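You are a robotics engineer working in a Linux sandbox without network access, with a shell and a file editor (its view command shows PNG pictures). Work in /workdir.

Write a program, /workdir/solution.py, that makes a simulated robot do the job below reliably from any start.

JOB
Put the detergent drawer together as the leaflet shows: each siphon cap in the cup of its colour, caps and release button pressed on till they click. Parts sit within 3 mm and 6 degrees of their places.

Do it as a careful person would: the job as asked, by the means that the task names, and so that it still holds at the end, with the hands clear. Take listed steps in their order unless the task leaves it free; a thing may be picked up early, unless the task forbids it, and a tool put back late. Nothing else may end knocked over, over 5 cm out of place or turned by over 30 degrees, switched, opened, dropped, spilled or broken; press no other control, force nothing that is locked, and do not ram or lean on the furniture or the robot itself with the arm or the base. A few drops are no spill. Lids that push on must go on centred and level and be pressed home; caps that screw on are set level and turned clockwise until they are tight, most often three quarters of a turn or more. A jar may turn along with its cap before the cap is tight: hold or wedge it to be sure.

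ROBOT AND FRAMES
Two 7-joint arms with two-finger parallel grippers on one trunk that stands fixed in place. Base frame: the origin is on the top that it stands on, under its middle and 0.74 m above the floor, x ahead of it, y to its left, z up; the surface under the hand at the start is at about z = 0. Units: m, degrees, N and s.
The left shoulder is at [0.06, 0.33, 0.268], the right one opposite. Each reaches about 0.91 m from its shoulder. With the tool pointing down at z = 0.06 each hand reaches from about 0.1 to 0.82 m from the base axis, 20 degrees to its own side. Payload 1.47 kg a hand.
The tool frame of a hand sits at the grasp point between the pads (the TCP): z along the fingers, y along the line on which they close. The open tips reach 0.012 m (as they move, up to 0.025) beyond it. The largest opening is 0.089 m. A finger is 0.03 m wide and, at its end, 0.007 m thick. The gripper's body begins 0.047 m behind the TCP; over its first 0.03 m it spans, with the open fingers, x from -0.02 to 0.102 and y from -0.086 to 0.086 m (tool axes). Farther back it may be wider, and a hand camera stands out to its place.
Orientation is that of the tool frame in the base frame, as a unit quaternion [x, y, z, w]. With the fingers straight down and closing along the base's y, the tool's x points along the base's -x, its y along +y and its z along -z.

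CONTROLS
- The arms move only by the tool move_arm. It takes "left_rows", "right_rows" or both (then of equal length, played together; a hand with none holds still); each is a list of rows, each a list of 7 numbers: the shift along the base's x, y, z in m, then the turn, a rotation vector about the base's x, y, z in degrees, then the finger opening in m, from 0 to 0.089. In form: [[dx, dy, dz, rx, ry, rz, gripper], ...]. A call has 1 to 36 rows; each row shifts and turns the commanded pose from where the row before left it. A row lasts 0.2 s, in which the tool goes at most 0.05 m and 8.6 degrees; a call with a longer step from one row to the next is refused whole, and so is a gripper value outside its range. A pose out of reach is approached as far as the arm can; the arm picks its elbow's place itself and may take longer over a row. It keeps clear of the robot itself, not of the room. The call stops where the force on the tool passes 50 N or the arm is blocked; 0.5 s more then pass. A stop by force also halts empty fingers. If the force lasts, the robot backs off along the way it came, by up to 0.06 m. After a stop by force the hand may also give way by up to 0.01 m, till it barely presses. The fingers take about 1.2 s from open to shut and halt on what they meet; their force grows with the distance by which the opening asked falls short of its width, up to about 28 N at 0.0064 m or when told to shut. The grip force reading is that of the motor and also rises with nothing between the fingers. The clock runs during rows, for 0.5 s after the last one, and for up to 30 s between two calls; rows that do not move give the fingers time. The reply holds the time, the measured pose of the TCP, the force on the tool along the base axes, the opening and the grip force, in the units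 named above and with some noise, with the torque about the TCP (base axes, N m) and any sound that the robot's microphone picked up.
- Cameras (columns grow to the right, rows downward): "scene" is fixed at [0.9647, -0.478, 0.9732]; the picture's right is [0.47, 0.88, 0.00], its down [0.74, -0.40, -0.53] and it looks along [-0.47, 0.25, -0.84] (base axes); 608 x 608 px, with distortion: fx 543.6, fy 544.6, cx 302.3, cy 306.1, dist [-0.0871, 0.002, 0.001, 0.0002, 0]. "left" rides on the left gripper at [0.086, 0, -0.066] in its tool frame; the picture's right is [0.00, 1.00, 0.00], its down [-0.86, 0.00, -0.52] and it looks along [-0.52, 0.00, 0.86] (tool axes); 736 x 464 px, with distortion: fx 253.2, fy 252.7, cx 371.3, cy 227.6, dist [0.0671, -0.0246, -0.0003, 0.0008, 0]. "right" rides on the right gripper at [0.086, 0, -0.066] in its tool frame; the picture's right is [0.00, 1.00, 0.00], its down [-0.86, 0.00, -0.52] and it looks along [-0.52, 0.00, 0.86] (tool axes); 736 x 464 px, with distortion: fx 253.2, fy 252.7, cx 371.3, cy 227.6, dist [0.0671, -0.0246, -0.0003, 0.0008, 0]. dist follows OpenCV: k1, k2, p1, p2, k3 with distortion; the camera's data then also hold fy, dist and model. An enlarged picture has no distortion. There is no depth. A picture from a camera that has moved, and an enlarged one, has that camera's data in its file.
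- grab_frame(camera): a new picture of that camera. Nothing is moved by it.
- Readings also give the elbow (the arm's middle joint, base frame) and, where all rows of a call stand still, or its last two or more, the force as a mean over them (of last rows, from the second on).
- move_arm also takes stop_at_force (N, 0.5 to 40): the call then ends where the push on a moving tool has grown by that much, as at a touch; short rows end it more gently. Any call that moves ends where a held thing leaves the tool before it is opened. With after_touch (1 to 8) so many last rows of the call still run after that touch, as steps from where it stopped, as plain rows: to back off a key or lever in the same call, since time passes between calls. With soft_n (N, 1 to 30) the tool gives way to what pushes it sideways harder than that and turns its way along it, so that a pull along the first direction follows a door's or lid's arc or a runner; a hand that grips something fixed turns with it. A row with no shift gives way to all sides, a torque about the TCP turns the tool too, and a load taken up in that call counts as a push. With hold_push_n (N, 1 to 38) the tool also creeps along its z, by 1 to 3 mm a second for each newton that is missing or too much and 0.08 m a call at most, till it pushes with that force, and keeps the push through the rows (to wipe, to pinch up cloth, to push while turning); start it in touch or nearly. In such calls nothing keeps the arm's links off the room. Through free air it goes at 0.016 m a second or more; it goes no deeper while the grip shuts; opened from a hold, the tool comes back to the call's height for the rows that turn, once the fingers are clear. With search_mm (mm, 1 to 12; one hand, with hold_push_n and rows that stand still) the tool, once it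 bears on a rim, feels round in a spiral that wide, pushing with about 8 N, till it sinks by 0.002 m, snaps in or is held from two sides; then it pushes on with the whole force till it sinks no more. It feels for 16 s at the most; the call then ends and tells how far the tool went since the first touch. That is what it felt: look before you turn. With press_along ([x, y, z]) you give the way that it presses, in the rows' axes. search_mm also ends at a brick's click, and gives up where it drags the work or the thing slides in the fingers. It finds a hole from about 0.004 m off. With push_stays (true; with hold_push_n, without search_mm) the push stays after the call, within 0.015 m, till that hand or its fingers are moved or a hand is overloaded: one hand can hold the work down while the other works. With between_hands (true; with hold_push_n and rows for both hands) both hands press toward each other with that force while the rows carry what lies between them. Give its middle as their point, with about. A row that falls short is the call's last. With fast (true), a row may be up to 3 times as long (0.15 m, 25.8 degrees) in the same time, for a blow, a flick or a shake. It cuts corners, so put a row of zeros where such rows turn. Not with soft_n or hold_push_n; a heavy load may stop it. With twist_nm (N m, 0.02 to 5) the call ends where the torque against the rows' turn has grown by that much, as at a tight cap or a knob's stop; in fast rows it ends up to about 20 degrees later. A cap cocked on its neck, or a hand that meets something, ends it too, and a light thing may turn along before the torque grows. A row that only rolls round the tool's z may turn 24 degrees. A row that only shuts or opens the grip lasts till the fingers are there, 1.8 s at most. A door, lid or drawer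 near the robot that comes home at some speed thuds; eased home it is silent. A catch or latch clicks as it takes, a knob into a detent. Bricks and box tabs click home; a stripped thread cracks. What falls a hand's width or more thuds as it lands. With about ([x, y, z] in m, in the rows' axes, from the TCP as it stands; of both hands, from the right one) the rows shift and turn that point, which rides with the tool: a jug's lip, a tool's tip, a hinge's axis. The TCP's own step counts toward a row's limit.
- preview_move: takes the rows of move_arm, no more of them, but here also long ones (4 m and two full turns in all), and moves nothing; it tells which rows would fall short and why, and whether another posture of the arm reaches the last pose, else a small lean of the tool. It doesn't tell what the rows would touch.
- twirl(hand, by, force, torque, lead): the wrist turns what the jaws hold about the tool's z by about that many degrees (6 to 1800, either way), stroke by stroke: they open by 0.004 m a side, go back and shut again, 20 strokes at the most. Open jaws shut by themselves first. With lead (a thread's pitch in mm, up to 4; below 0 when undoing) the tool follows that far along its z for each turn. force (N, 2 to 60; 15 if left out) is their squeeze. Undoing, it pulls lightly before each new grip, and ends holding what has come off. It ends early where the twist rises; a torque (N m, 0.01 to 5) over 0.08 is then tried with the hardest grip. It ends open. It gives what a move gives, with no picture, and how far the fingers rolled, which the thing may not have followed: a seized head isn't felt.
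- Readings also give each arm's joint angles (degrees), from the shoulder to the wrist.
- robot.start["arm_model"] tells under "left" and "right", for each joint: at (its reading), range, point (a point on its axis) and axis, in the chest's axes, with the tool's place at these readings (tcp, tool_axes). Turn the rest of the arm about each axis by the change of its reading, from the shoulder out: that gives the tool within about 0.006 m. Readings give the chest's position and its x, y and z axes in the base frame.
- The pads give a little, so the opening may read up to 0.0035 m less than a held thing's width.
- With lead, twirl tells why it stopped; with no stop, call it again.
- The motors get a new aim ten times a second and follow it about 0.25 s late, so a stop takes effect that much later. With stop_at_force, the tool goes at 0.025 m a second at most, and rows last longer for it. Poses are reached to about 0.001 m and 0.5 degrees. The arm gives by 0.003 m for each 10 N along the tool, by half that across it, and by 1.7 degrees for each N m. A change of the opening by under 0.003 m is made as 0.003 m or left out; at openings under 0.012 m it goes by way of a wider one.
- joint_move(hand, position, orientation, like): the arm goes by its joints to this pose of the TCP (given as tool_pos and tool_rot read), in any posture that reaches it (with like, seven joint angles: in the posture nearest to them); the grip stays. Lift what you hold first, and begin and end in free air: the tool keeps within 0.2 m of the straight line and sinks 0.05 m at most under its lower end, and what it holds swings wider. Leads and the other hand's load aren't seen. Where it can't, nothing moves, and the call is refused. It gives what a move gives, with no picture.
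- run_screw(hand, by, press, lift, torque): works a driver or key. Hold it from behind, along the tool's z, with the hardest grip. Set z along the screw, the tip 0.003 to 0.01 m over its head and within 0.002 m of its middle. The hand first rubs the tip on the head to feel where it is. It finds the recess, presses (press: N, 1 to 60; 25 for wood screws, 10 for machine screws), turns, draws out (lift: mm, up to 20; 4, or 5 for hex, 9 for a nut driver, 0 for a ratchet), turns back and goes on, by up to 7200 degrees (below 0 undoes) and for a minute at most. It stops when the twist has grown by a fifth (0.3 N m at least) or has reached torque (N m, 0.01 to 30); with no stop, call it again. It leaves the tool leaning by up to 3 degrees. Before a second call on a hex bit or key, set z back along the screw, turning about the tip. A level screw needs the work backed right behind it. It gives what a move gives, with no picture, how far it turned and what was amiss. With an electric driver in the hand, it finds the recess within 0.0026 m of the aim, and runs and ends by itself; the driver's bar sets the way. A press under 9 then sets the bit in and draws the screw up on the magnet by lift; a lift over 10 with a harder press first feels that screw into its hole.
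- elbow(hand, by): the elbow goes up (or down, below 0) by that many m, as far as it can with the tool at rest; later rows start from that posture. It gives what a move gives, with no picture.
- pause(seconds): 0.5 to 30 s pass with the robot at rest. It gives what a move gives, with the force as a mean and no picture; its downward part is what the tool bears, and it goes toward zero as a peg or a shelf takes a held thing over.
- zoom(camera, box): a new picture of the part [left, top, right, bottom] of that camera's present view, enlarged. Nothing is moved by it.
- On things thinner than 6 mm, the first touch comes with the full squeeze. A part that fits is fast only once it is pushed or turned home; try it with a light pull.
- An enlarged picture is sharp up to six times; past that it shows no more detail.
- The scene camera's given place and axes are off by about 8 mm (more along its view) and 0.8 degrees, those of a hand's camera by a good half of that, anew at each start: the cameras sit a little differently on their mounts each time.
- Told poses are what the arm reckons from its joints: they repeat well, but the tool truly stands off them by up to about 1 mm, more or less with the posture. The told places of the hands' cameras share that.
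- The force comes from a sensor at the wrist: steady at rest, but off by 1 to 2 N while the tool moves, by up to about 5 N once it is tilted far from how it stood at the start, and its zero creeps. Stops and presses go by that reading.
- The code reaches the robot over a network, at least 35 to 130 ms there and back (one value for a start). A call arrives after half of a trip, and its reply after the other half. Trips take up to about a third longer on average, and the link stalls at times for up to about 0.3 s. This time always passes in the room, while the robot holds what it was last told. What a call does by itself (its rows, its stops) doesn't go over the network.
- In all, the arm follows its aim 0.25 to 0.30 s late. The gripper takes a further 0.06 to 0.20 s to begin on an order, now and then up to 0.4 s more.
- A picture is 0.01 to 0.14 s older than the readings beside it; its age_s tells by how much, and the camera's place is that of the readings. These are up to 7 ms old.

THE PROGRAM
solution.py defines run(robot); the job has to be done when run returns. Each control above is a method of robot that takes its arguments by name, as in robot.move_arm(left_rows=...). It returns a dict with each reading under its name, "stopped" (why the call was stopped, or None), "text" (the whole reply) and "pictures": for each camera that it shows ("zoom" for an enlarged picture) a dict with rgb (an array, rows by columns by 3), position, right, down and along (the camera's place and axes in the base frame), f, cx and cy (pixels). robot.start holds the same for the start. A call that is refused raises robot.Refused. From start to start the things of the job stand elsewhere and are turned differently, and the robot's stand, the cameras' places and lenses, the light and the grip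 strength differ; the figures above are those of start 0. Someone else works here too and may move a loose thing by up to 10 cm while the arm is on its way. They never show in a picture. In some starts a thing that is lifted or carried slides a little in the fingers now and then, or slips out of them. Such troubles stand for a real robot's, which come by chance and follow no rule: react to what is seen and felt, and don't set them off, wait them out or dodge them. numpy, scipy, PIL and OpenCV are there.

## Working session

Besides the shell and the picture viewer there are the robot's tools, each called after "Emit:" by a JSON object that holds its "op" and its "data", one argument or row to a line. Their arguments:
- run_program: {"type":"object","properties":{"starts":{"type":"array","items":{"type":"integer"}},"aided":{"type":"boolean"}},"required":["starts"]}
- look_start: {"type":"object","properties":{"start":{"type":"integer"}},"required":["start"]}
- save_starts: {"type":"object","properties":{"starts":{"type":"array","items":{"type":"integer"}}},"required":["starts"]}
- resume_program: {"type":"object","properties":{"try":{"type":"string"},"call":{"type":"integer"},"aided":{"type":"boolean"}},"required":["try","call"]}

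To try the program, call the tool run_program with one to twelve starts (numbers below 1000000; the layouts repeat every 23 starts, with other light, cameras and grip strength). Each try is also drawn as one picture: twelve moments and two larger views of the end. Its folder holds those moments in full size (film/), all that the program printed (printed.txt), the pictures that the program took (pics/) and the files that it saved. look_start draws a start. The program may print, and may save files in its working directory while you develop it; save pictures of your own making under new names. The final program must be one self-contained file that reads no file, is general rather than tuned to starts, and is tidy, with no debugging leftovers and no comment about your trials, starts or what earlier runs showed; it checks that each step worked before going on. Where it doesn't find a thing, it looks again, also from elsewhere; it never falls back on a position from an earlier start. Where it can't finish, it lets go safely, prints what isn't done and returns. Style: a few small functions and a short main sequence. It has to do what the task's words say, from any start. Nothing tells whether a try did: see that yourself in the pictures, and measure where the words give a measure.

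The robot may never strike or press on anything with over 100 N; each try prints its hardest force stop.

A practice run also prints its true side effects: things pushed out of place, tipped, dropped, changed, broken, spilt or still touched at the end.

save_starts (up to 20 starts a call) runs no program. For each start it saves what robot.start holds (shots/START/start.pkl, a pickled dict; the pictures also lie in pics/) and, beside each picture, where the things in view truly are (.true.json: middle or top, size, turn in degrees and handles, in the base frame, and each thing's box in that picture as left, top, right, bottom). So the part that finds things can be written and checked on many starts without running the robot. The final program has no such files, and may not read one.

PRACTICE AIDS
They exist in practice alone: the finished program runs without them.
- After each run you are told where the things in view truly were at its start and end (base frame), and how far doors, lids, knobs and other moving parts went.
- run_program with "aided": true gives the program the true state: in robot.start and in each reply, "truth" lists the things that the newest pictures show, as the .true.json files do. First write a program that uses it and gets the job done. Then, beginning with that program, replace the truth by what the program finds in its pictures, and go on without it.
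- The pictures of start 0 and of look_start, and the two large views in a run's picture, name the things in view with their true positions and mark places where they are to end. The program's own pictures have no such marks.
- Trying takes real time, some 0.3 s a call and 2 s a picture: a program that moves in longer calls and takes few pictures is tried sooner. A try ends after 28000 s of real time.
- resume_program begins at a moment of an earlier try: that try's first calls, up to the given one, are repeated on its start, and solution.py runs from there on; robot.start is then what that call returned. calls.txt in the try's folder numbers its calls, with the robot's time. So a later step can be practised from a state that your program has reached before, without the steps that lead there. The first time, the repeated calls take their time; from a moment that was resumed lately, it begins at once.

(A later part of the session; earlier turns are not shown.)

```bash
cd /workdir; cat src/d_scene.py
```

```text
# ---------------------------------------------------------------- knowing where things are

class Bench:
    """The table with its things, the arm that works there, and the ways of looking at them."""

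    def __init__(self, robot):
        self.robot = robot
        self.arm, self.idle = Arm(robot, 'left'), Arm(robot, 'right')
        self.arm.other, self.idle.other = self.idle, self.arm
        self.drawer, self.block = make_drawer(), make_block()
        self.parts = make_parts(self.drawer)
        self.things = [self.drawer, self.block, *self.parts]
        self.leaflet, self.table, self.overview = None, None, []
        self.scene_box = [0, 0, *robot.start['pictures']['scene']['rgb'].shape[1::-1]]
        self.spread = np.array([8, 8, 5, 1, 1, 6])

    def others(self, thing):
        return [other for other in self.things if other.known and other is not thing]

    def leaflet_solids(self):
        if self.leaflet is None:
            return []
        return [carry(self.leaflet, np.array([(x, y, z) for x in (-218, 218) for y, z in ((-6, 0), (150, 275), (215, 0))]))]

    def view(self, points=None, arm=None, with_leaflet=False):
        """A hand camera's picture, enlarged to just hold the points."""
        arm = arm or self.arm
        focal, centre, size = arm.lens
        middle, half, within = size / 2, size / 2, np.inf
        if points is not None:
            local = carry(inv(arm.T @ CAMERA @ arm.mount), points)
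            pixels = np.clip(1.02 * focal * local[:, :2] / np.maximum(local[:, 2:], 5) + centre, 0, size)
            within = local[:, 2].max()
            half = size / 2 * np.clip(((np.ptp(pixels, axis=0) + 12) / size).max(), 1 / 6, 1)
            middle = np.clip((pixels.min(0) + pixels.max(0)) / 2, half, size - half)
        box = np.clip([middle - half, middle + half], 0, size).ravel().tolist()
        view = View(self.robot.zoom(camera=arm.side, box=box)['pictures']['zoom'], arm.mount, arm.cast)
        arm.T = view.told @ inv(CAMERA)
        arm.bias = arm.T[:3, 3] - arm.told
        if arm.load:
            arm.load.T = arm.T @ arm.grip
        view.leave_out(arm.solids(.7)[:-3] + arm.other.solids(6) + ([] if with_leaflet else self.leaflet_solids()), within)
        return view

    def view_of(self, *things, margin=6):
        return self.view(np.vstack([carry(thing.T, corners(thing.outer + [0 * Z, [margin] * 3])) for thing in things]), with_leaflet=True)

    def scene_view(self):
        view = View(self.robot.zoom(camera='scene', box=self.scene_box)['pictures']['zoom'], np.eye(4), 0)
        view.leave_out(self.arm.solids(12) + self.idle.solids(12) + self.leaflet_solids())
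        view.cast = colour_cast([view])
        return view

    def in_sight(self, tools, postures, spot):
        """Whether the camera, at each tool pose, has a free line to the spot."""
        arm, eyes = self.arm, (tools @ CAMERA)[:, :3, 3]
        line = spot + np.linspace(.1, .8, 8)[:, None] * (eyes - spot)[:, None]
        fixed, own = arm.fixed_balls(), arm.balls(arm.frames(postures))[:, arm.link < 4]
        gaps = [(norm(line[:, :, None] - fixed[:, :3]) - fixed[:, 3]).min((1, 2)),
                (norm(line[:, :, None] - own[:, None]) - arm.radii[arm.link < 4]).min((1, 2)),
                *[ball_gap(carry(inv(T), line), 0, solid) for T, solid in arm.room]]
        return np.min(gaps, 0) > 20

    def has_view(self, spot):
        arm = self.arm
        x, y, depth = carry(inv(arm.T @ CAMERA), spot)[0]
        ray = (arm.T @ CAMERA)[:3, 3] - spot
        return (abs(x) < .9 * depth and -.65 * depth < y < .1 * depth and norm(ray) < 520 and ray[2] > .7 * norm(ray)
                and self.in_sight(arm.T[None], arm.q, spot)[0])

    def face(self, spot, distance, heading=None):
        """Points the hand at a spot from above; with a heading, so that the camera stands about on that side."""
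        leans = np.vstack([pose()[None], *[spins(60) @ pose(turn=lean * X) @ inv(spins(60)) for lean in (20, 40)]])
        for further in (0, 70, 160):
            tools = (pose(spot) @ leans[:, None] @ spins(45) @ DOWN @ pose(-(distance + further) * Z)).reshape(-1, 4, 4)
            postures, cost = self.arm.reach(tools, self.arm.boxes())
            cost += 4 * (1 + tools[:, 2, 2]) + np.where(self.in_sight(tools, postures, spot), 0, 5)
            if heading is not None:
                cost -= 3 * tools[:, :3, 0] @ pose(turn=heading * Z)[:3, 0]
            if np.isfinite(cost.min()):
                break
        self.arm.travel_to_best(postures, cost)
        self.arm.spread_fingers()

    def heading(self):
        return np.degrees(np.arctan2(self.arm.T[1, 0], self.arm.T[0, 0]))

    def survey(self):
        """Looks all round with both hands raised, and finds the leaflet and the side on which the work lies."""
        arms = self.arm, self.idle
        turns = [115 * np.sign(arm.q[6]) * arm.signs[6] * Z for arm in arms]
        views = {arm: [] for arm in arms}
        for step in range(3):
            rows = {}
            for arm, turn in zip(arms, turns):
                rows.update(arm.rows(0 * Z, turn, 5) if step else arm.rows((450 - arm.T[2, 3]) * Z, 0 * Z, 5))
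            reply = self.robot.move_arm(**rows)
            for arm in arms:
                arm.read(reply)
            for arm in arms:
                views[arm].append(self.view(arm=arm))
        for arm in arms:
            arm.cast = colour_cast(views[arm])
            for view in views[arm]:
                view.cast = arm.cast
        self.overview = [self.scene_view(), *views[self.arm], *views[self.idle]]
        self.leaflet = find_leaflet(self.overview)
        for view in self.overview:
            view.leave_out(self.leaflet_solids())
        self.table = find_table(self.overview, self.leaflet)
        self.fence()
        spots = [(*spot, vote) for colour in HUES for spot, vote in likely_spots(self.overview, colour) if self.inside(spot) > 0]
        if sum(y * vote for _, y, _, vote in spots) < 0:
            self.arm, self.idle = self.idle, self.arm
        self.park(np.array(spots))
        return views[self.arm]

    def inside(self, spots):
        """How far the spots lie within the table's edges."""
        frame, ((middle, half),) = self.table
        return (half - abs(carry(inv(frame), spots) - middle))[:, :2].min(1)

    def fence(self):
        """Tells the arms where the leaflet, the wall behind the table and the neighbouring benches are."""
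        frame, top = self.table
        (left, *_), (right, back, _) = corners(top)[[0, -1]]
        walls = as_boxes([(-3000, 3000, back - 30, 3000, 0, 3000), (-3000, left - 250, -3000, 3000, 0, 3000),
                          (right + 250, 3000, -3000, 3000, 0, 3000)])
        self.arm.room = self.idle.room = [(self.leaflet @ LEAFLET_LEAN, LEAFLET), (frame, walls)]

    def measure_leaflet(self):
        """Corrects the leaflet's place from close by."""
        board = Thing('leaflet', 'white', [(-210, 210, 0, 2, 0, 305, 0)])
        self.face(carry(self.leaflet, -40 * Y)[0], 300)
        found = fit([self.view(with_leaflet=True)], board, self.leaflet @ LEAFLET_LEAN, ON_TABLE * [2, 2, 1, 1, 1, .5], self.others(None))
        if found.quality > .6:
            self.leaflet = found.T @ inv(LEAFLET_LEAN)
            self.fence()

    def park(self, spots):
        """Draws the idle arm in over its own foot, turned away from the spots of the work."""
        idle = self.idle
        tools = (pose(idle.base) @ spins(30)[:, None, None] @ pose([[250, 0, 380], [350, 0, 380]])[:, None] @ spins(90) @ DOWN).reshape(-1, 4, 4)
        postures, cost = idle.reach(tools, idle.boxes())
        cost += 2 * np.exp(-abs(idle.clearance(postures, idle.boxes())) / 40) + 2 * (postures[:, 5] < 0)
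        balls = np.concatenate([idle.balls(idle.frames(postures))[:, idle.link > 2], tools[:, None, :3, 3]], 1)
        spots = np.vstack([spots, [*self.arm.base / 2, spots[:, 3].mean()]])
        cost += np.exp((400 - norm(balls[:, :, None, :2] - spots[:, :2]).min(1)) / 100) @ spots[:, 3] / spots[:, 3].mean()
        idle.travel_to_best(postures, cost)

    def change_arms(self):
        """Parks the working arm and goes on with the other one."""
        self.arm, self.idle = self.idle, self.arm
        self.park(np.array([[*thing.centre(), 1] for thing in self.things if thing.T is not None]))

    def calibrate(self):
        """Finds how the camera truly sits on the hand, from the drawer as it shows from four sides."""
        self.find([self.drawer])
        drawer, arm, start = self.drawer, self.arm, self.heading()
        marks, sightings = corners(drawer.outer), []
        for heading in start + np.arange(1, 5) * 90:
            self.face(drawer.centre(), 170, heading)
            view = self.view_of(drawer, margin=18)
            found = fit([view], drawer, drawer.T, np.array([8, 8, 6, 2, 2, 3]))
            if found.quality < .7:
                drawer.known = False
                raise Setback('the drawer is not where it was')
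            sightings.append((view.told, carry(inv(view.T) @ found.T, marks)))

        def errors(x):
            placed = carry(pose(x[6:9], x[9] * Z), marks)
            return np.concatenate([*[(carry(told @ pose(x[:3], x[3:6]), seen) - placed).ravel() for told, seen in sightings],
                                   x[:3] / 10, x[3:6], x[8:9] * 3])

        x = least_squares(errors, [0] * 6 + [*drawer.T[:2, 3], 0, np.degrees(np.arctan2(drawer.T[1, 0], drawer.T[0, 0]))]).x
        drawer.known = abs(errors(x)[:-7]).max() < 3
        if not drawer.known:
            raise Setback('the views of the drawer disagree')
        arm.mount, self.spread = pose(x[:3], x[3:6]), ON_TABLE
        drawer.seen_at(pose(x[6:9], x[9] * Z))

    def identify(self, things, spot, views):
        """Adds a view of a spot to the views, and tries which of the things lies there and how.

        Returns that thing, if any, and whether its pose is beyond doubt.
        """
        reach = max(thing.radius for thing in things) + 15
        views.append(self.view(spot + CORNERS * [reach, reach, 15] * .8))
        fits = [(found, thing) for thing in things if not thing.astray
                for found in recognise(views, thing, spot, self.spread, self.others(thing))]
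        fits += [(fit(views, thing, thing.T, spread, self.others(thing)), thing) for thing in things if thing.known or thing.riders
                 for spread in (2 * UNMOVED, self.spread)]
        best, thing = max(fits, key=lambda entry: entry[0].evidence, default=(None, None))
        if best is None or not convincing(best):
            return None, False
        thing.seen_at(best.T)
        rivals = [found.evidence for found, other in fits if other is not thing or thing.apart(found.T, best.T) > thing.radius / 3]
        return thing, best.evidence > max(rivals, default=0) + 10

    def explained(self, spot, colour):
        """Whether a patch of colour belongs to a known thing or lies off the table."""
        things = [thing for thing in self.others(None) if thing.colour == colour and (self.drawer.known or thing not in self.drawer.riders)]
        return self.inside(spot)[0] < 20 or spot[0] < -120 or any(
            ball_gap(carry(inv(thing.T), spot), 0, thing.outer) < 20 for thing in things)

    def find(self, things):
        """Finds those of the things that are not known: at their last places, by the overview, then by looking round."""
        for lap in range(3):
            for colour in dict.fromkeys(thing.colour for thing in things):
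                last = [thing.centre() * [1, 1, 0] + 18 * Z for thing in things if thing.colour == colour and thing.T is not None]
                spots = [spot for spot, _ in likely_spots(self.overview, colour) if not self.explained(spot, colour)]
                for spot in (last + spots)[:5 + 2 * lap]:
                    missing = [thing for thing in things if thing.colour == colour and not thing.known]
                    if missing and not self.explained(spot, colour):
                        try:
                            if lap > 1 or not self.has_view(spot):
                                self.face(spot, 260, self.heading() + 90 if lap > 1 else None)
                            self.identify(missing, spot, [])
                        except Setback:
                            continue
            if all(thing.known for thing in things):
                return
            self.look_round(next(thing for thing in things if not thing.known), lap)
        missing = [thing for thing in things if not thing.known]
        for thing in missing:
            thing.astray = thing.T is not None and thing is not self.drawer
        raise Setback('not found: ' + ', '.join(thing.name for thing in missing))

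    def rummage(self, part, spot):
        """Looks from three sides for a part that is astray near a spot. Tells whether it was found."""
        views, reach = [], part.radius + 75
        for heading in self.heading() + np.array([0, 120, 240]):
            self.face(spot, 80 + reach / 2, heading)
            views.append(self.view(spot + CORNERS * [reach, reach, 15] * .8))
        if norm(self.drawer.centre() - spot) < 150:
            self.track(self.drawer, [UNMOVED, ON_TABLE * .6], views[-1])
        found = unearth(views, part, spot, self.others(part))
        if found.quality > SEEN - .07 and found.evidence > EVIDENT:
            part.seen_at(found.T)
        return part.known

    def find_stray(self, part):
        """Finds a part that is astray: where it was last, where its colour shows, or in another thing."""
        spots = [part.centre() * [1, 1, 0] + 18 * Z]
        for lap in range(3):
            for spot in spots:
                with contextlib.suppress(Setback):
                    if self.rummage(part, spot):
                        return
            self.look_round(part, lap)
            spots = [spot for spot, _ in likely_spots(self.overview, part.colour) if not self.explained(spot, part.colour)][:2]
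            holders = [*carry(self.drawer.T, np.array([[-50, 0, 18], [50, 0, 18]])),
                       *[other.centre() for other in self.others(part)[1:] if other not in self.drawer.riders]]
            spots += sorted(holders, key=lambda spot: norm(spot - part.centre()))[:2 + 2 * lap]
        raise Setback(f'not found: {part.name}')

    def look_round(self, thing, lap):
        """Takes a new overview, from over the thing's last place at first, and from farther off in later laps."""
        middle = np.append(self.arm.base[:2] / 2 + [280, 0], 0) if thing.T is None else thing.centre() * [1, 1, 0]
        self.overview = []
        for turn in (0, 180):
            heading = self.heading() + turn + 60 * lap
            self.face(middle + (lap > 1) * 150 * pose(turn=heading * Z)[:3, 0], 330, heading)
            self.overview.append(self.view())
        self.overview.append(self.scene_view())

    def look(self, thing):
        """Makes sure of a thing's pose from close by, from other sides too while it is in doubt. Tells whether the hand stayed."""
        views = []
        for turn in (0, 90, 90):
            if turn:
                self.face(thing.centre(), 110, self.heading() + turn)
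            seen, sure = self.identify([thing], thing.centre(), views)
            if not seen:
                thing.known = False
                raise Setback(f'the {thing.name} is not where it was')
            if sure:
                break
        return len(views) == 1

    def track(self, thing, spreads, view=None):
        """Corrects a known thing's pose by a picture. Tells whether it was seen there."""
        found = best_fit(view or self.view_of(thing), thing, [(thing.T, spread, 1) for spread in spreads], self.others(thing))
        if convincing(found):
            thing.seen_at(found.T)
        return convincing(found)

    def track_drawer(self):
        before = self.drawer.T
        if not self.track(self.drawer, [UNMOVED, ON_TABLE * .6]) or self.drawer.apart(before, self.drawer.T) > 8:
            self.drawer.known = False
            raise Setback('the drawer is not where it was')

    def track_load(self, view=None):
        """Measures how the part sits in the fingers, where it may have slid down or swung round. Tells whether it was seen."""
        arm, part = self.arm, self.arm.load
        others, axes = self.others(part), arm.T[:3, :3]
        tries = [(part.T, GRIPPED, 0), (raised(part.T, -4), SLID, 1), (part.T, SHIFTED, 4), (part.T, SWUNG, 4)]
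        found = best_fit(view or self.view_of(part), part, tries, others, axes)
        seen = convincing(found)
        if not seen:
            pad = arm.T @ pose((fingertip(arm.width) - 5) * Z)
            swung = pad @ pose(turn=np.arange(-90, 91, 30)[:, None] * Y) @ inv(pad) @ part.T
            view = self.view(carry(swung, corners(part.outer)).reshape(-1, 3), with_leaflet=True)
            found = best_fit(view, part, [(T, SHIFTED, 0) for T in swung], others, axes)
            seen = found.quality > SEEN + .1 and found.evidence > EVIDENT
        if seen:
            part.seen_at(found.T)
        arm.grip = inv(arm.T) @ part.T
        return seen

    def take_stock(self):
        """Gets to know the leaflet, the camera and the places of all things."""
        views = self.survey()
        persist(self.calibrate, 4)
        for view in views:
            view.T = view.told @ self.arm.mount
        persist(self.measure_leaflet)
        persist(lambda: self.find(self.parts), 2)
        divider, flap = self.parts[:2]
        self.block.seen_at(flap.T @ pose([0, 22 * np.sign(carry(inv(flap.T), divider.centre())[0, 1]), -8]))
        self.overview = []
```

```bash
cd /workdir; W=170 tmp/lg 031_start220 0 80
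```

```text
[0 0 0] SURVEY
[1 2 9] mv l n5 d[0. 0. 158.4] o89.0 -> p [496.1 -35.1 419.2] F [0.2 0.2 -0.3] w88.8 g0.0 right hand out of reach, approached as far as the arm can: row 4 (row 4: the arm
[4 4 24] mv l n5 d[0. 0. 0.] r[0. 0. 115.] o89.0 -> p [496.1 -35.4 417.9] F [-0.3 0.3 -0.8] w88.8 g0.2 
[7 6 36] mv l n5 d[0. 0. 0.] r[0. 0. 115.] o89.0 -> p [496. -35.1 418.7] F [0.2 0.4 -0.1] w88.8 g0.2 
[10 6 50] FENCE
[10 6 50] -> [431. -92.9 0.] -50.2455554928467
[10 6 52] PARK
[11 14 75] joint_move l dq2.0 q[54 -30 5 83 27 123 92] -> p [64.3 89.2 590.] F [0.1 0.4 -0.6] w88.8 g0.0 
[12 16 82] joint_move l dq35.6 q[97 -68 33 123 34 116 127] LIKE[61. -87. 26. 118. 43. 140. 98.] -> p [-189.9 330.4 380.3] F [0. -0.4 -0.3] w88.8 g0.1 
[12 16 82] CALIBRATE
[12 16 83] FACE [383.6 -261.9 18.] 260
[13 20 97] joint_move r dq0.9 q[12 -30 0 136 0 73 -33] -> p [380.6 -262. 278.3] F [-0.4 -0.1 0.2] w88.8 g0.0 
[13 20 97] IDENTIFY ['drawer'] [383.6 -261.9 18.]
[14 20 101] rec drawer q0.96 e1551 c[390.6 -264.5 28.] yaw-123.8 z[-0.01, 0.0, 1.0] ERR[8.6 0.5 5.] yaw-124.0 tilt0
[14 20 101] FACE [390.6 -264.5 28.] 170 135.2
[15 23 113] joint_move r dq1.2 q[13 -24 -2 146 -1 59 -123] -> p [388. -264.3 197.4] F [-0.5 -0.1 0.3] w88.8 g0.1 
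[16 23 117] fit drawer q0.95 e1725 c[385.5 -260.4 27.1] yaw-123.7 z[-0.0, -0.02, 1.0] d[-5.1 4.1 -0.9] r[1. 0.7 0.1] ERR[3.5 4.6 4.1] yaw-124.0 tilt0
[16 23 117] FACE [390.6 -264.5 28.] 170 225.2
[17 30 140] joint_move r dq0.7 q[11 -25 0 146 0 59 146] -> p [387.9 -264.8 197.9] F [-0.2 0.2 0.2] w88.8 g0.0 
[18 30 145] fit drawer q0.89 e1339 c[381.5 -264.2 27.3] yaw-123.7 z[0.01, 0.0, 1.0] d[-9.1 0.3 -0.7] r[0. 1.4 0.] ERR[-0.5 0.8 4.3] yaw-124.0 tilt0
[18 30 145] FACE [390.6 -264.5 28.] 170 315.2
[19 33 156] joint_move r dq0.5 q[11 -25 0 146 0 59 56] -> p [388.2 -264.8 197.6] F [-0.1 0. 0.] w88.8 g0.1 
[20 33 160] fit drawer q0.92 e1732 c[385.6 -268.5 27.] yaw-123.7 z[-0.0, 0.02, 1.0] d[-5. -4. -1.] r[-0.9 0.6 0.] ERR[3.6 -3.5 4.] yaw-124.0 tilt0
[20 33 160] FACE [390.6 -264.5 28.] 170 405.2
[21 36 171] joint_move r dq0.8 q[12 -25 -1 146 0 59 -33] -> p [388. -264.1 197.9] F [-0.4 0.2 0.2] w88.8 g0.0 
[22 36 176] fit drawer q0.97 e1622 c[389.7 -264.6 27.3] yaw-123.8 z[-0.02, 0.0, 1.0] d[-1. -0.1 -0.7] r[-0.1 -0.1 0.] ERR[7.7 0.4 4.3] yaw-124.0 tilt0
[22 36 176] mount [-0.37, -2.05, 4.55] [-0.54, -0.53, -0.32] [383.6 -267.3 0.]
[22 36 176] MEASURE_LEAFLET
[22 36 176] FACE [400.3 -118.4 0.] 300
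[23 39 185] joint_move r dq1.2 q[31 -16 1 121 0 74 -58] -> p [397.4 -118.8 300.] F [-0.2 -0.4 0.1] w88.8 g0.1 
[24 39 189] fit leaflet q1.00 e467 c[492.1 -33.8 131.6] yaw-51.2 z[0.39, 0.32, 0.86] d[1.8 9.7 -0.] r[-0.1 0.1 -0.9] ERR[-10.9 -14.8 -1.4] yaw-51.0 tilt0
[24 39 189] FENCE
[24 39 189] -> [431.9 -82.5 0.2] -51.16171570720595
[24 39 189] FACE [228.5 18.7 18.] 260
[25 42 197] joint_move r dq0.3 q[42 -19 20 127 7 71 -76] -> p [226.7 17.5 277.4] F [-0.1 0.4 0.] w88.8 g0.0 
[25 42 198] IDENTIFY ['divider', 'cover', 'front'] [228.5 18.7 18.]
[26 42 204] rec divider q0.49 e-12 c[235.3 16. 2.1] yaw134.9 z[0.71, 0.71, 0.0] ERR[-249.7 453. -33.9] yaw-15.0 tilt0
[26 42 205] rec cover q0.64 e187 c[214.8 35.8 8.5] yaw134.3 z[-0.13, 0.13, -0.98] ERR[1.8 1.8 -0.5] yaw135.0 tilt0
[26 42 206] rec front q0.44 e-66 c[213.8 31.7 12.9] yaw108.3 z[0.71, 0.71, 0.0] ERR[61.8 149.7 -16.1] yaw16.0 tilt0
[26 42 206] IDENTIFY ['divider', 'front'] [133.2 -136.6 18.]
[27 42 214] rec divider q0.46 e-44 c[168.8 -143.5 36.] yaw106.5 z[-0.0, -0.0, 1.0] ERR[-316.2 293.5 0.] yaw-15.0 tilt0
[27 42 215] rec front q0.90 e465 c[155.8 -118.2 29.] yaw16.4 z[0.0, 0.0, 1.0] ERR[3.8 -0.2 -0.] yaw16.0 tilt0
[27 42 215] FACE [478.5 -443.7 18.] 260
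[28 49 228] joint_move r dq1.1 q[-14 -9 -1 118 0 70 -60] -> p [476. -442.6 277.6] F [-0.1 0.2 0.1] w88.8 g0.0 
[28 49 228] IDENTIFY ['divider'] [478.5 -443.7 18.]
[29 49 234] rec divider q0.78 e299 c[487.9 -436.8 35.7] yaw165.3 z[0.0, 0.0, 1.0] ERR[2.9 0.2 -0.3] yaw-15.0 tilt0
[29 49 234] IDENTIFY ['flap'] [478.6 -487. 18.]
[30 49 237] rec flap q0.60 e36 c[477.9 -476.1 34.8] yaw164.9 z[0.01, 0.01, 1.0] ERR[3.9 2.9 -0.2] yaw75.0 tilt0
[30 49 237] FACE [316.6 -85. 18.] 260
[31 52 246] joint_move r dq0.7 q[10 -28 28 132 13 74 -58] -> p [313.7 -85.3 277.9] F [-0.4 0. -0.1] w88.8 g0.0 
[31 52 247] IDENTIFY ['blue cup', 'blue cap'] [316.6 -85. 18.]
[32 52 251] rec blue cup nothing
[32 52 251] rec blue cap q0.96 e135 c[312.8 -82. 8.5] yaw-147.8 z[-0.83, -0.55, -0.0] ERR[2.8 -0. 0.5] yaw33.0 tilt90
[32 52 251] FACE [189.2 -264.1 18.] 260
[33 55 260] joint_move r dq0.8 q[27 -73 0 156 0 97 -18] -> p [186.3 -264.8 277.9] F [-0.3 0.4 0.6] w88.8 g0.0 
[33 55 260] IDENTIFY ['blue cup'] [189.2 -264.1 18.]
[34 55 268] rec blue cup q0.97 e426 c[160.9 -268.5 15.8] yaw-27.1 z[-0.01, 0.0, 1.0] ERR[2.9 -0.5 -0.2] yaw-27.0 tilt0
[34 55 268] FACE [675.5 -508.1 18.] 260
[35 60 283] joint_move r dq0.8 q[5 -19 0 107 0 92 5] -> p [430.7 -294.4 402.7] F [-0.3 0. 0.2] w88.8 g0.1 
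[36 62 292] joint_move r dq1.7 q[-16 36 -1 59 1 85 28] -> p [672.7 -507.6 279.] F [0.1 -0.1 0.3] w88.8 g0.1 
[36 62 292] IDENTIFY ['green cup', 'green cap'] [675.5 -508.1 18.]
[37 62 296] rec green cup q0.97 e438 c[675.6 -512.5 15.5] yaw165.8 z[0.0, 0.0, 1.0] ERR[2.6 0.5 -0.5] yaw165.0 tilt0
[37 62 297] rec green cap q0.56 e17 c[687.3 -520.4 8.] yaw-102.6 z[0.25, 0.97, 0.0] ERR[105.3 87.6 0.] yaw-49.0 tilt90
[37 62 297] IDENTIFY ['green cap'] [585.3 -591. 18.]
[38 62 303] rec green cap q0.88 e133 c[586. -608. 8.2] yaw-48.9 z[-0.66, 0.75, 0.0] ERR[4. 0. 0.2] yaw-49.0 tilt90
[38 62 303] FACE [362.3 -124.1 18.] 260
[39 68 314] joint_move r dq1.6 q[33 -22 1 130 1 72 34] -> p [360.6 -124.6 277.9] F [0.2 0.5 0.3] w88.8 g0.0 
[39 68 314] IDENTIFY ['button'] [362.3 -124.1 18.]
[40 68 319] rec button q0.91 e114 c[360.5 -122.7 9.4] yaw174.9 z[-0.98, 0.18, -0.0] ERR[2.5 0.3 0.4] yaw-11.0 tilt90
[40 68 319] LOOK_ROUND flap 0
[40 68 319] FACE [310. -165. 0.] 330 -0.0
[41 70 324] joint_move r dq1.3 q[32 -36 1 132 1 84 33] -> p [307.5 -165. 330.2] F [-0.4 0.2 0.5] w88.8 g0.1 
[42 70 329] FACE [310. -165. 0.] 330 180.0
[43 75 344] joint_move r dq0.6 q[65 -39 -22 131 -14 86 -131] -> p [307.6 -165.4 330.5] F [0.1 0.1 0.4] w88.8 g0.1 
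[45 75 351] FACE [476.5 -490.8 18.] 260
[46 77 360] joint_move r dq1.4 q[14 -8 -33 116 -4 71 -108] -> p [474. -492.6 278.] F [-1.4 0. 0.2] w88.8 g0.0 
[46 77 360] IDENTIFY ['flap'] [476.5 -490.8 18.]
[47 77 364] rec flap q0.60 e34 c[477.1 -479.7 34.8] yaw165.0 z[0.0, 0.0, 1.0] ERR[3.1 -0.7 -0.2] yaw75.0 tilt0
[47 77 364] LOOK_ROUND flap 1
[47 77 364] FACE [310. -165. 0.] 330 150.0
[48 80 370] joint_move r dq1.7 q[35 -36 -1 132 -1 84 -100] -> p [306.5 -165.9 329.6] F [-0.8 -0.2 0.5] w88.8 g0.0 
[49 80 374] FACE [310. -165. 0.] 330 375.1
[50 84 386] joint_move r dq0.5 q[2 -39 22 131 14 86 18] -> p [306.9 -165.4 330.] F [-0.1 0.2 -0.2] w88.8 g0.1 
[52 84 392] FACE [476.5 -489.7 18.] 260 90.0
[53 89 408] joint_move r dq2.2 q[-19 -6 -2 116 0 71 -111] -> p [473.4 -489.9 278.2] F [0.1 -0.1 0.8] w88.8 g0.1 
[53 89 408] IDENTIFY ['flap'] [476.5 -489.7 18.]
[54 89 412] rec flap q0.57 e26 c[477.1 -475.9 34.9] yaw165.1 z[0.0, 0.01, 1.0] ERR[3.1 3.1 -0.1] yaw75.0 tilt0
[54 89 412] LOOK_ROUND flap 2
[54 89 412] FACE [180.1 -240.1 0.] 330 210.0
[55 92 423] joint_move r dq0.6 q[74 -71 -14 144 -14 106 -160] -> p [176.9 -240.2 330.6] F [-0.1 -0.1 0.3] w88.8 g0.0 
[56 92 426] FACE [165. -126.6 0.] 330 165.2
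[57 95 432] joint_move r dq0.4 q[63 -50 0 139 0 90 -117] -> p [163. -126. 329.7] F [-0.1 0. 0.3] w88.8 g0.0 
[59 95 439] PRINT not found: flap
[59 95 440] FACE [487.1 -492.4 18.] 260
[60 98 451] joint_move r dq0.5 q[15 -5 -34 114 -3 71 -108] -> p [485.7 -490.3 277.9] F [-0.1 -0.3 0.3] w88.8 g0.1 
[60 98 451] IDENTIFY ['flap'] [487.1 -492.4 18.]
[61 98 454] rec flap q0.60 e35 c[477.1 -479.7 34.8] yaw165.2 z[-0.0, 0.0, 1.0] ERR[3.1 -0.7 -0.2] yaw75.0 tilt0
[61 98 455] LOOK_ROUND flap 0
[61 98 455] FACE [310. -165. 0.] 330 90.0
[62 102 466] joint_move r dq0.3 q[32 -35 2 132 1 84 -57] -> p [308. -165.4 330.3] F [0.1 0.4 0.1] w88.8 g0.1 
[63 102 471] FACE [310. -165. 0.] 330 270.1
[64 107 484] joint_move r dq0.7 q[0 -40 23 131 14 86 107] -> p [307.6 -165.4 330.3] F [-0.7 0.4 -0.1] w88.8 g0.1 
[66 107 491] FACE [486.6 -498.8 18.] 260
[67 110 502] joint_move r dq0.5 q[-22 -4 0 113 0 71 114] -> p [485. -497.2 278.8] F [-0.1 0. 0.3] w88.8 g0.1 
[67 110 502] IDENTIFY ['flap'] [486.6 -498.8 18.]
[68 110 506] rec flap q0.80 e112 c[477.2 -479.1 34.9] yaw165.4 z[-0.0, -0.0, 1.0] ERR[3.2 -0.1 -0.1] yaw75.0 tilt0
[68 110 506] FIT_PART divider
[68 110 507] PICK_UP
[68 110 507] APPROACH
[69 115 524] joint_move r dq3.2 q[-17 1 3 132 0 46 91] -> p [485. -437. 134.5] F [-0.4 0.2 -0.1] w88.8 g0.0 
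[69 115 524] LOOK divider
[69 115 524] IDENTIFY ['divider'] [487.9 -436.8 35.7]
[70 115 527] rec divider q0.99 e438 c[488.5 -436.3 35.5] yaw165.3 z[-0.0, -0.0, 1.0] ERR[3.5 0.7 -0.5] yaw-15.0 tilt0
[70 115 527] fit divider q0.99 e435 c[488.5 -436.2 35.3] yaw165.3 z[-0.0, -0.0, 1.0] d[0.6 0.6 -0.4] r[0.4 -0.1 0.] ERR[3.5 0.8 -0.7] yaw-15.0 tilt0
[70 115 527] fit divider q0.99 e435 c[488.5 -436.3 35.4] yaw165.3 z[-0.0, -0.0, 1.0] d[0.6 0.5 -0.4] r[0.3 -0.1 0.] ERR[3.5 0.7 -0.6] yaw-15.0 tilt0
[72 117 535] mv r n4 d[1. 0.2 -37.9] r[0.5 0.1 -0.2] o40.0 -> p [487.1 -436.1 96.] F [-0.2 0.2 0.4] w39.6 g0.1 
[73 117 539] fit divider q0.97 e406 c[488.4 -436.4 35.] yaw165.3 z[-0.0, -0.01, 1.0] d[-0. -0. -0.5] r[0.2 -0.2 -0.] ERR[3.4 0.6 -1.] yaw-15.0 tilt0
[74 119 546] mv r n6 d[-1. -0.5 -21.2] r[0. -0.4 -0.2] o40.0 saf=5 -> p [485.5 -436.7 75.8] F [-0.3 0.2 0.] w39.6 g0.0 
[75 120 551] mv r n1 d[0. 0. 0.] o0.0 -> p [485.5 -436.7 75.9] F [-0.2 0. 0.4] w32.1 g28.0 
[76 122 562] mv r n6 d[0. 0. 82.3] o0.0 -> p [485.2 -436.7 158.5] F [-0.3 -0.4 0.1] w32.1 g28.0 
[77 122 564] fit divider q0.91 e418 c[487.6 -436.4 118.1] yaw165.1 z[-0.01, -0.01, 1.0] d[0.1 0.1 -0.5] r[0.3 -0.2 0.3] ERR[2.6 0.6 -0.9] yaw-15.0 tilt0
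[77 122 564] fit divider q0.95 e471 c[487.8 -436.3 117.9] yaw165.2 z[-0.01, -0.01, 1.0] d[0.3 0.2 3.3] r[0.1 -0.2 0.4] ERR[2.8 0.7 -1.1] yaw-15.0 tilt0
[77 122 564] grasp w 32.0 cost 2.5 onward 0.4 lean 1.0
[77 122 564] INSERT divider
[78 124 576] joint_move r dq0.7 q[11 -23 0 151 0 51 46] -> p [380.6 -266.3 158.4] F [0.1 0.1 -0.2] w32.1 g28.2 
[78 124 576] LINE_UP divider [0. 0. 46.]
[79 124 581] fit drawer q0.92 e1412 c[385.2 -264.3 22.8] yaw-123.8 z[-0.0, 0.0, 1.0] d[-0.4 0.1 -0.2] r[-0.1 -0.1 -0.] ERR[3.2 0.7 -0.2] yaw-124.0 tilt0
[79 124 581] fit drawer q0.92 e1390 c[385.2 -264.3 22.8] yaw-123.8 z[-0.0, 0.0, 1.0] d[-0.4 0.1 -0.2] r[-0.1 -0.1 -0.] ERR[3.2 0.7 -0.2] yaw-124.0 tilt0
[80 124 585] fit divider q0.96 e470 c[383.2 -267.1 117.8] yaw-123.7 z[-0.0, 0.01, 1.0] d[-0.2 0.2 -0.3] r[-0.1 -0.2 -0.1] ERR[2.2 -0.1 -1.2] yaw56.0 tilt1
```

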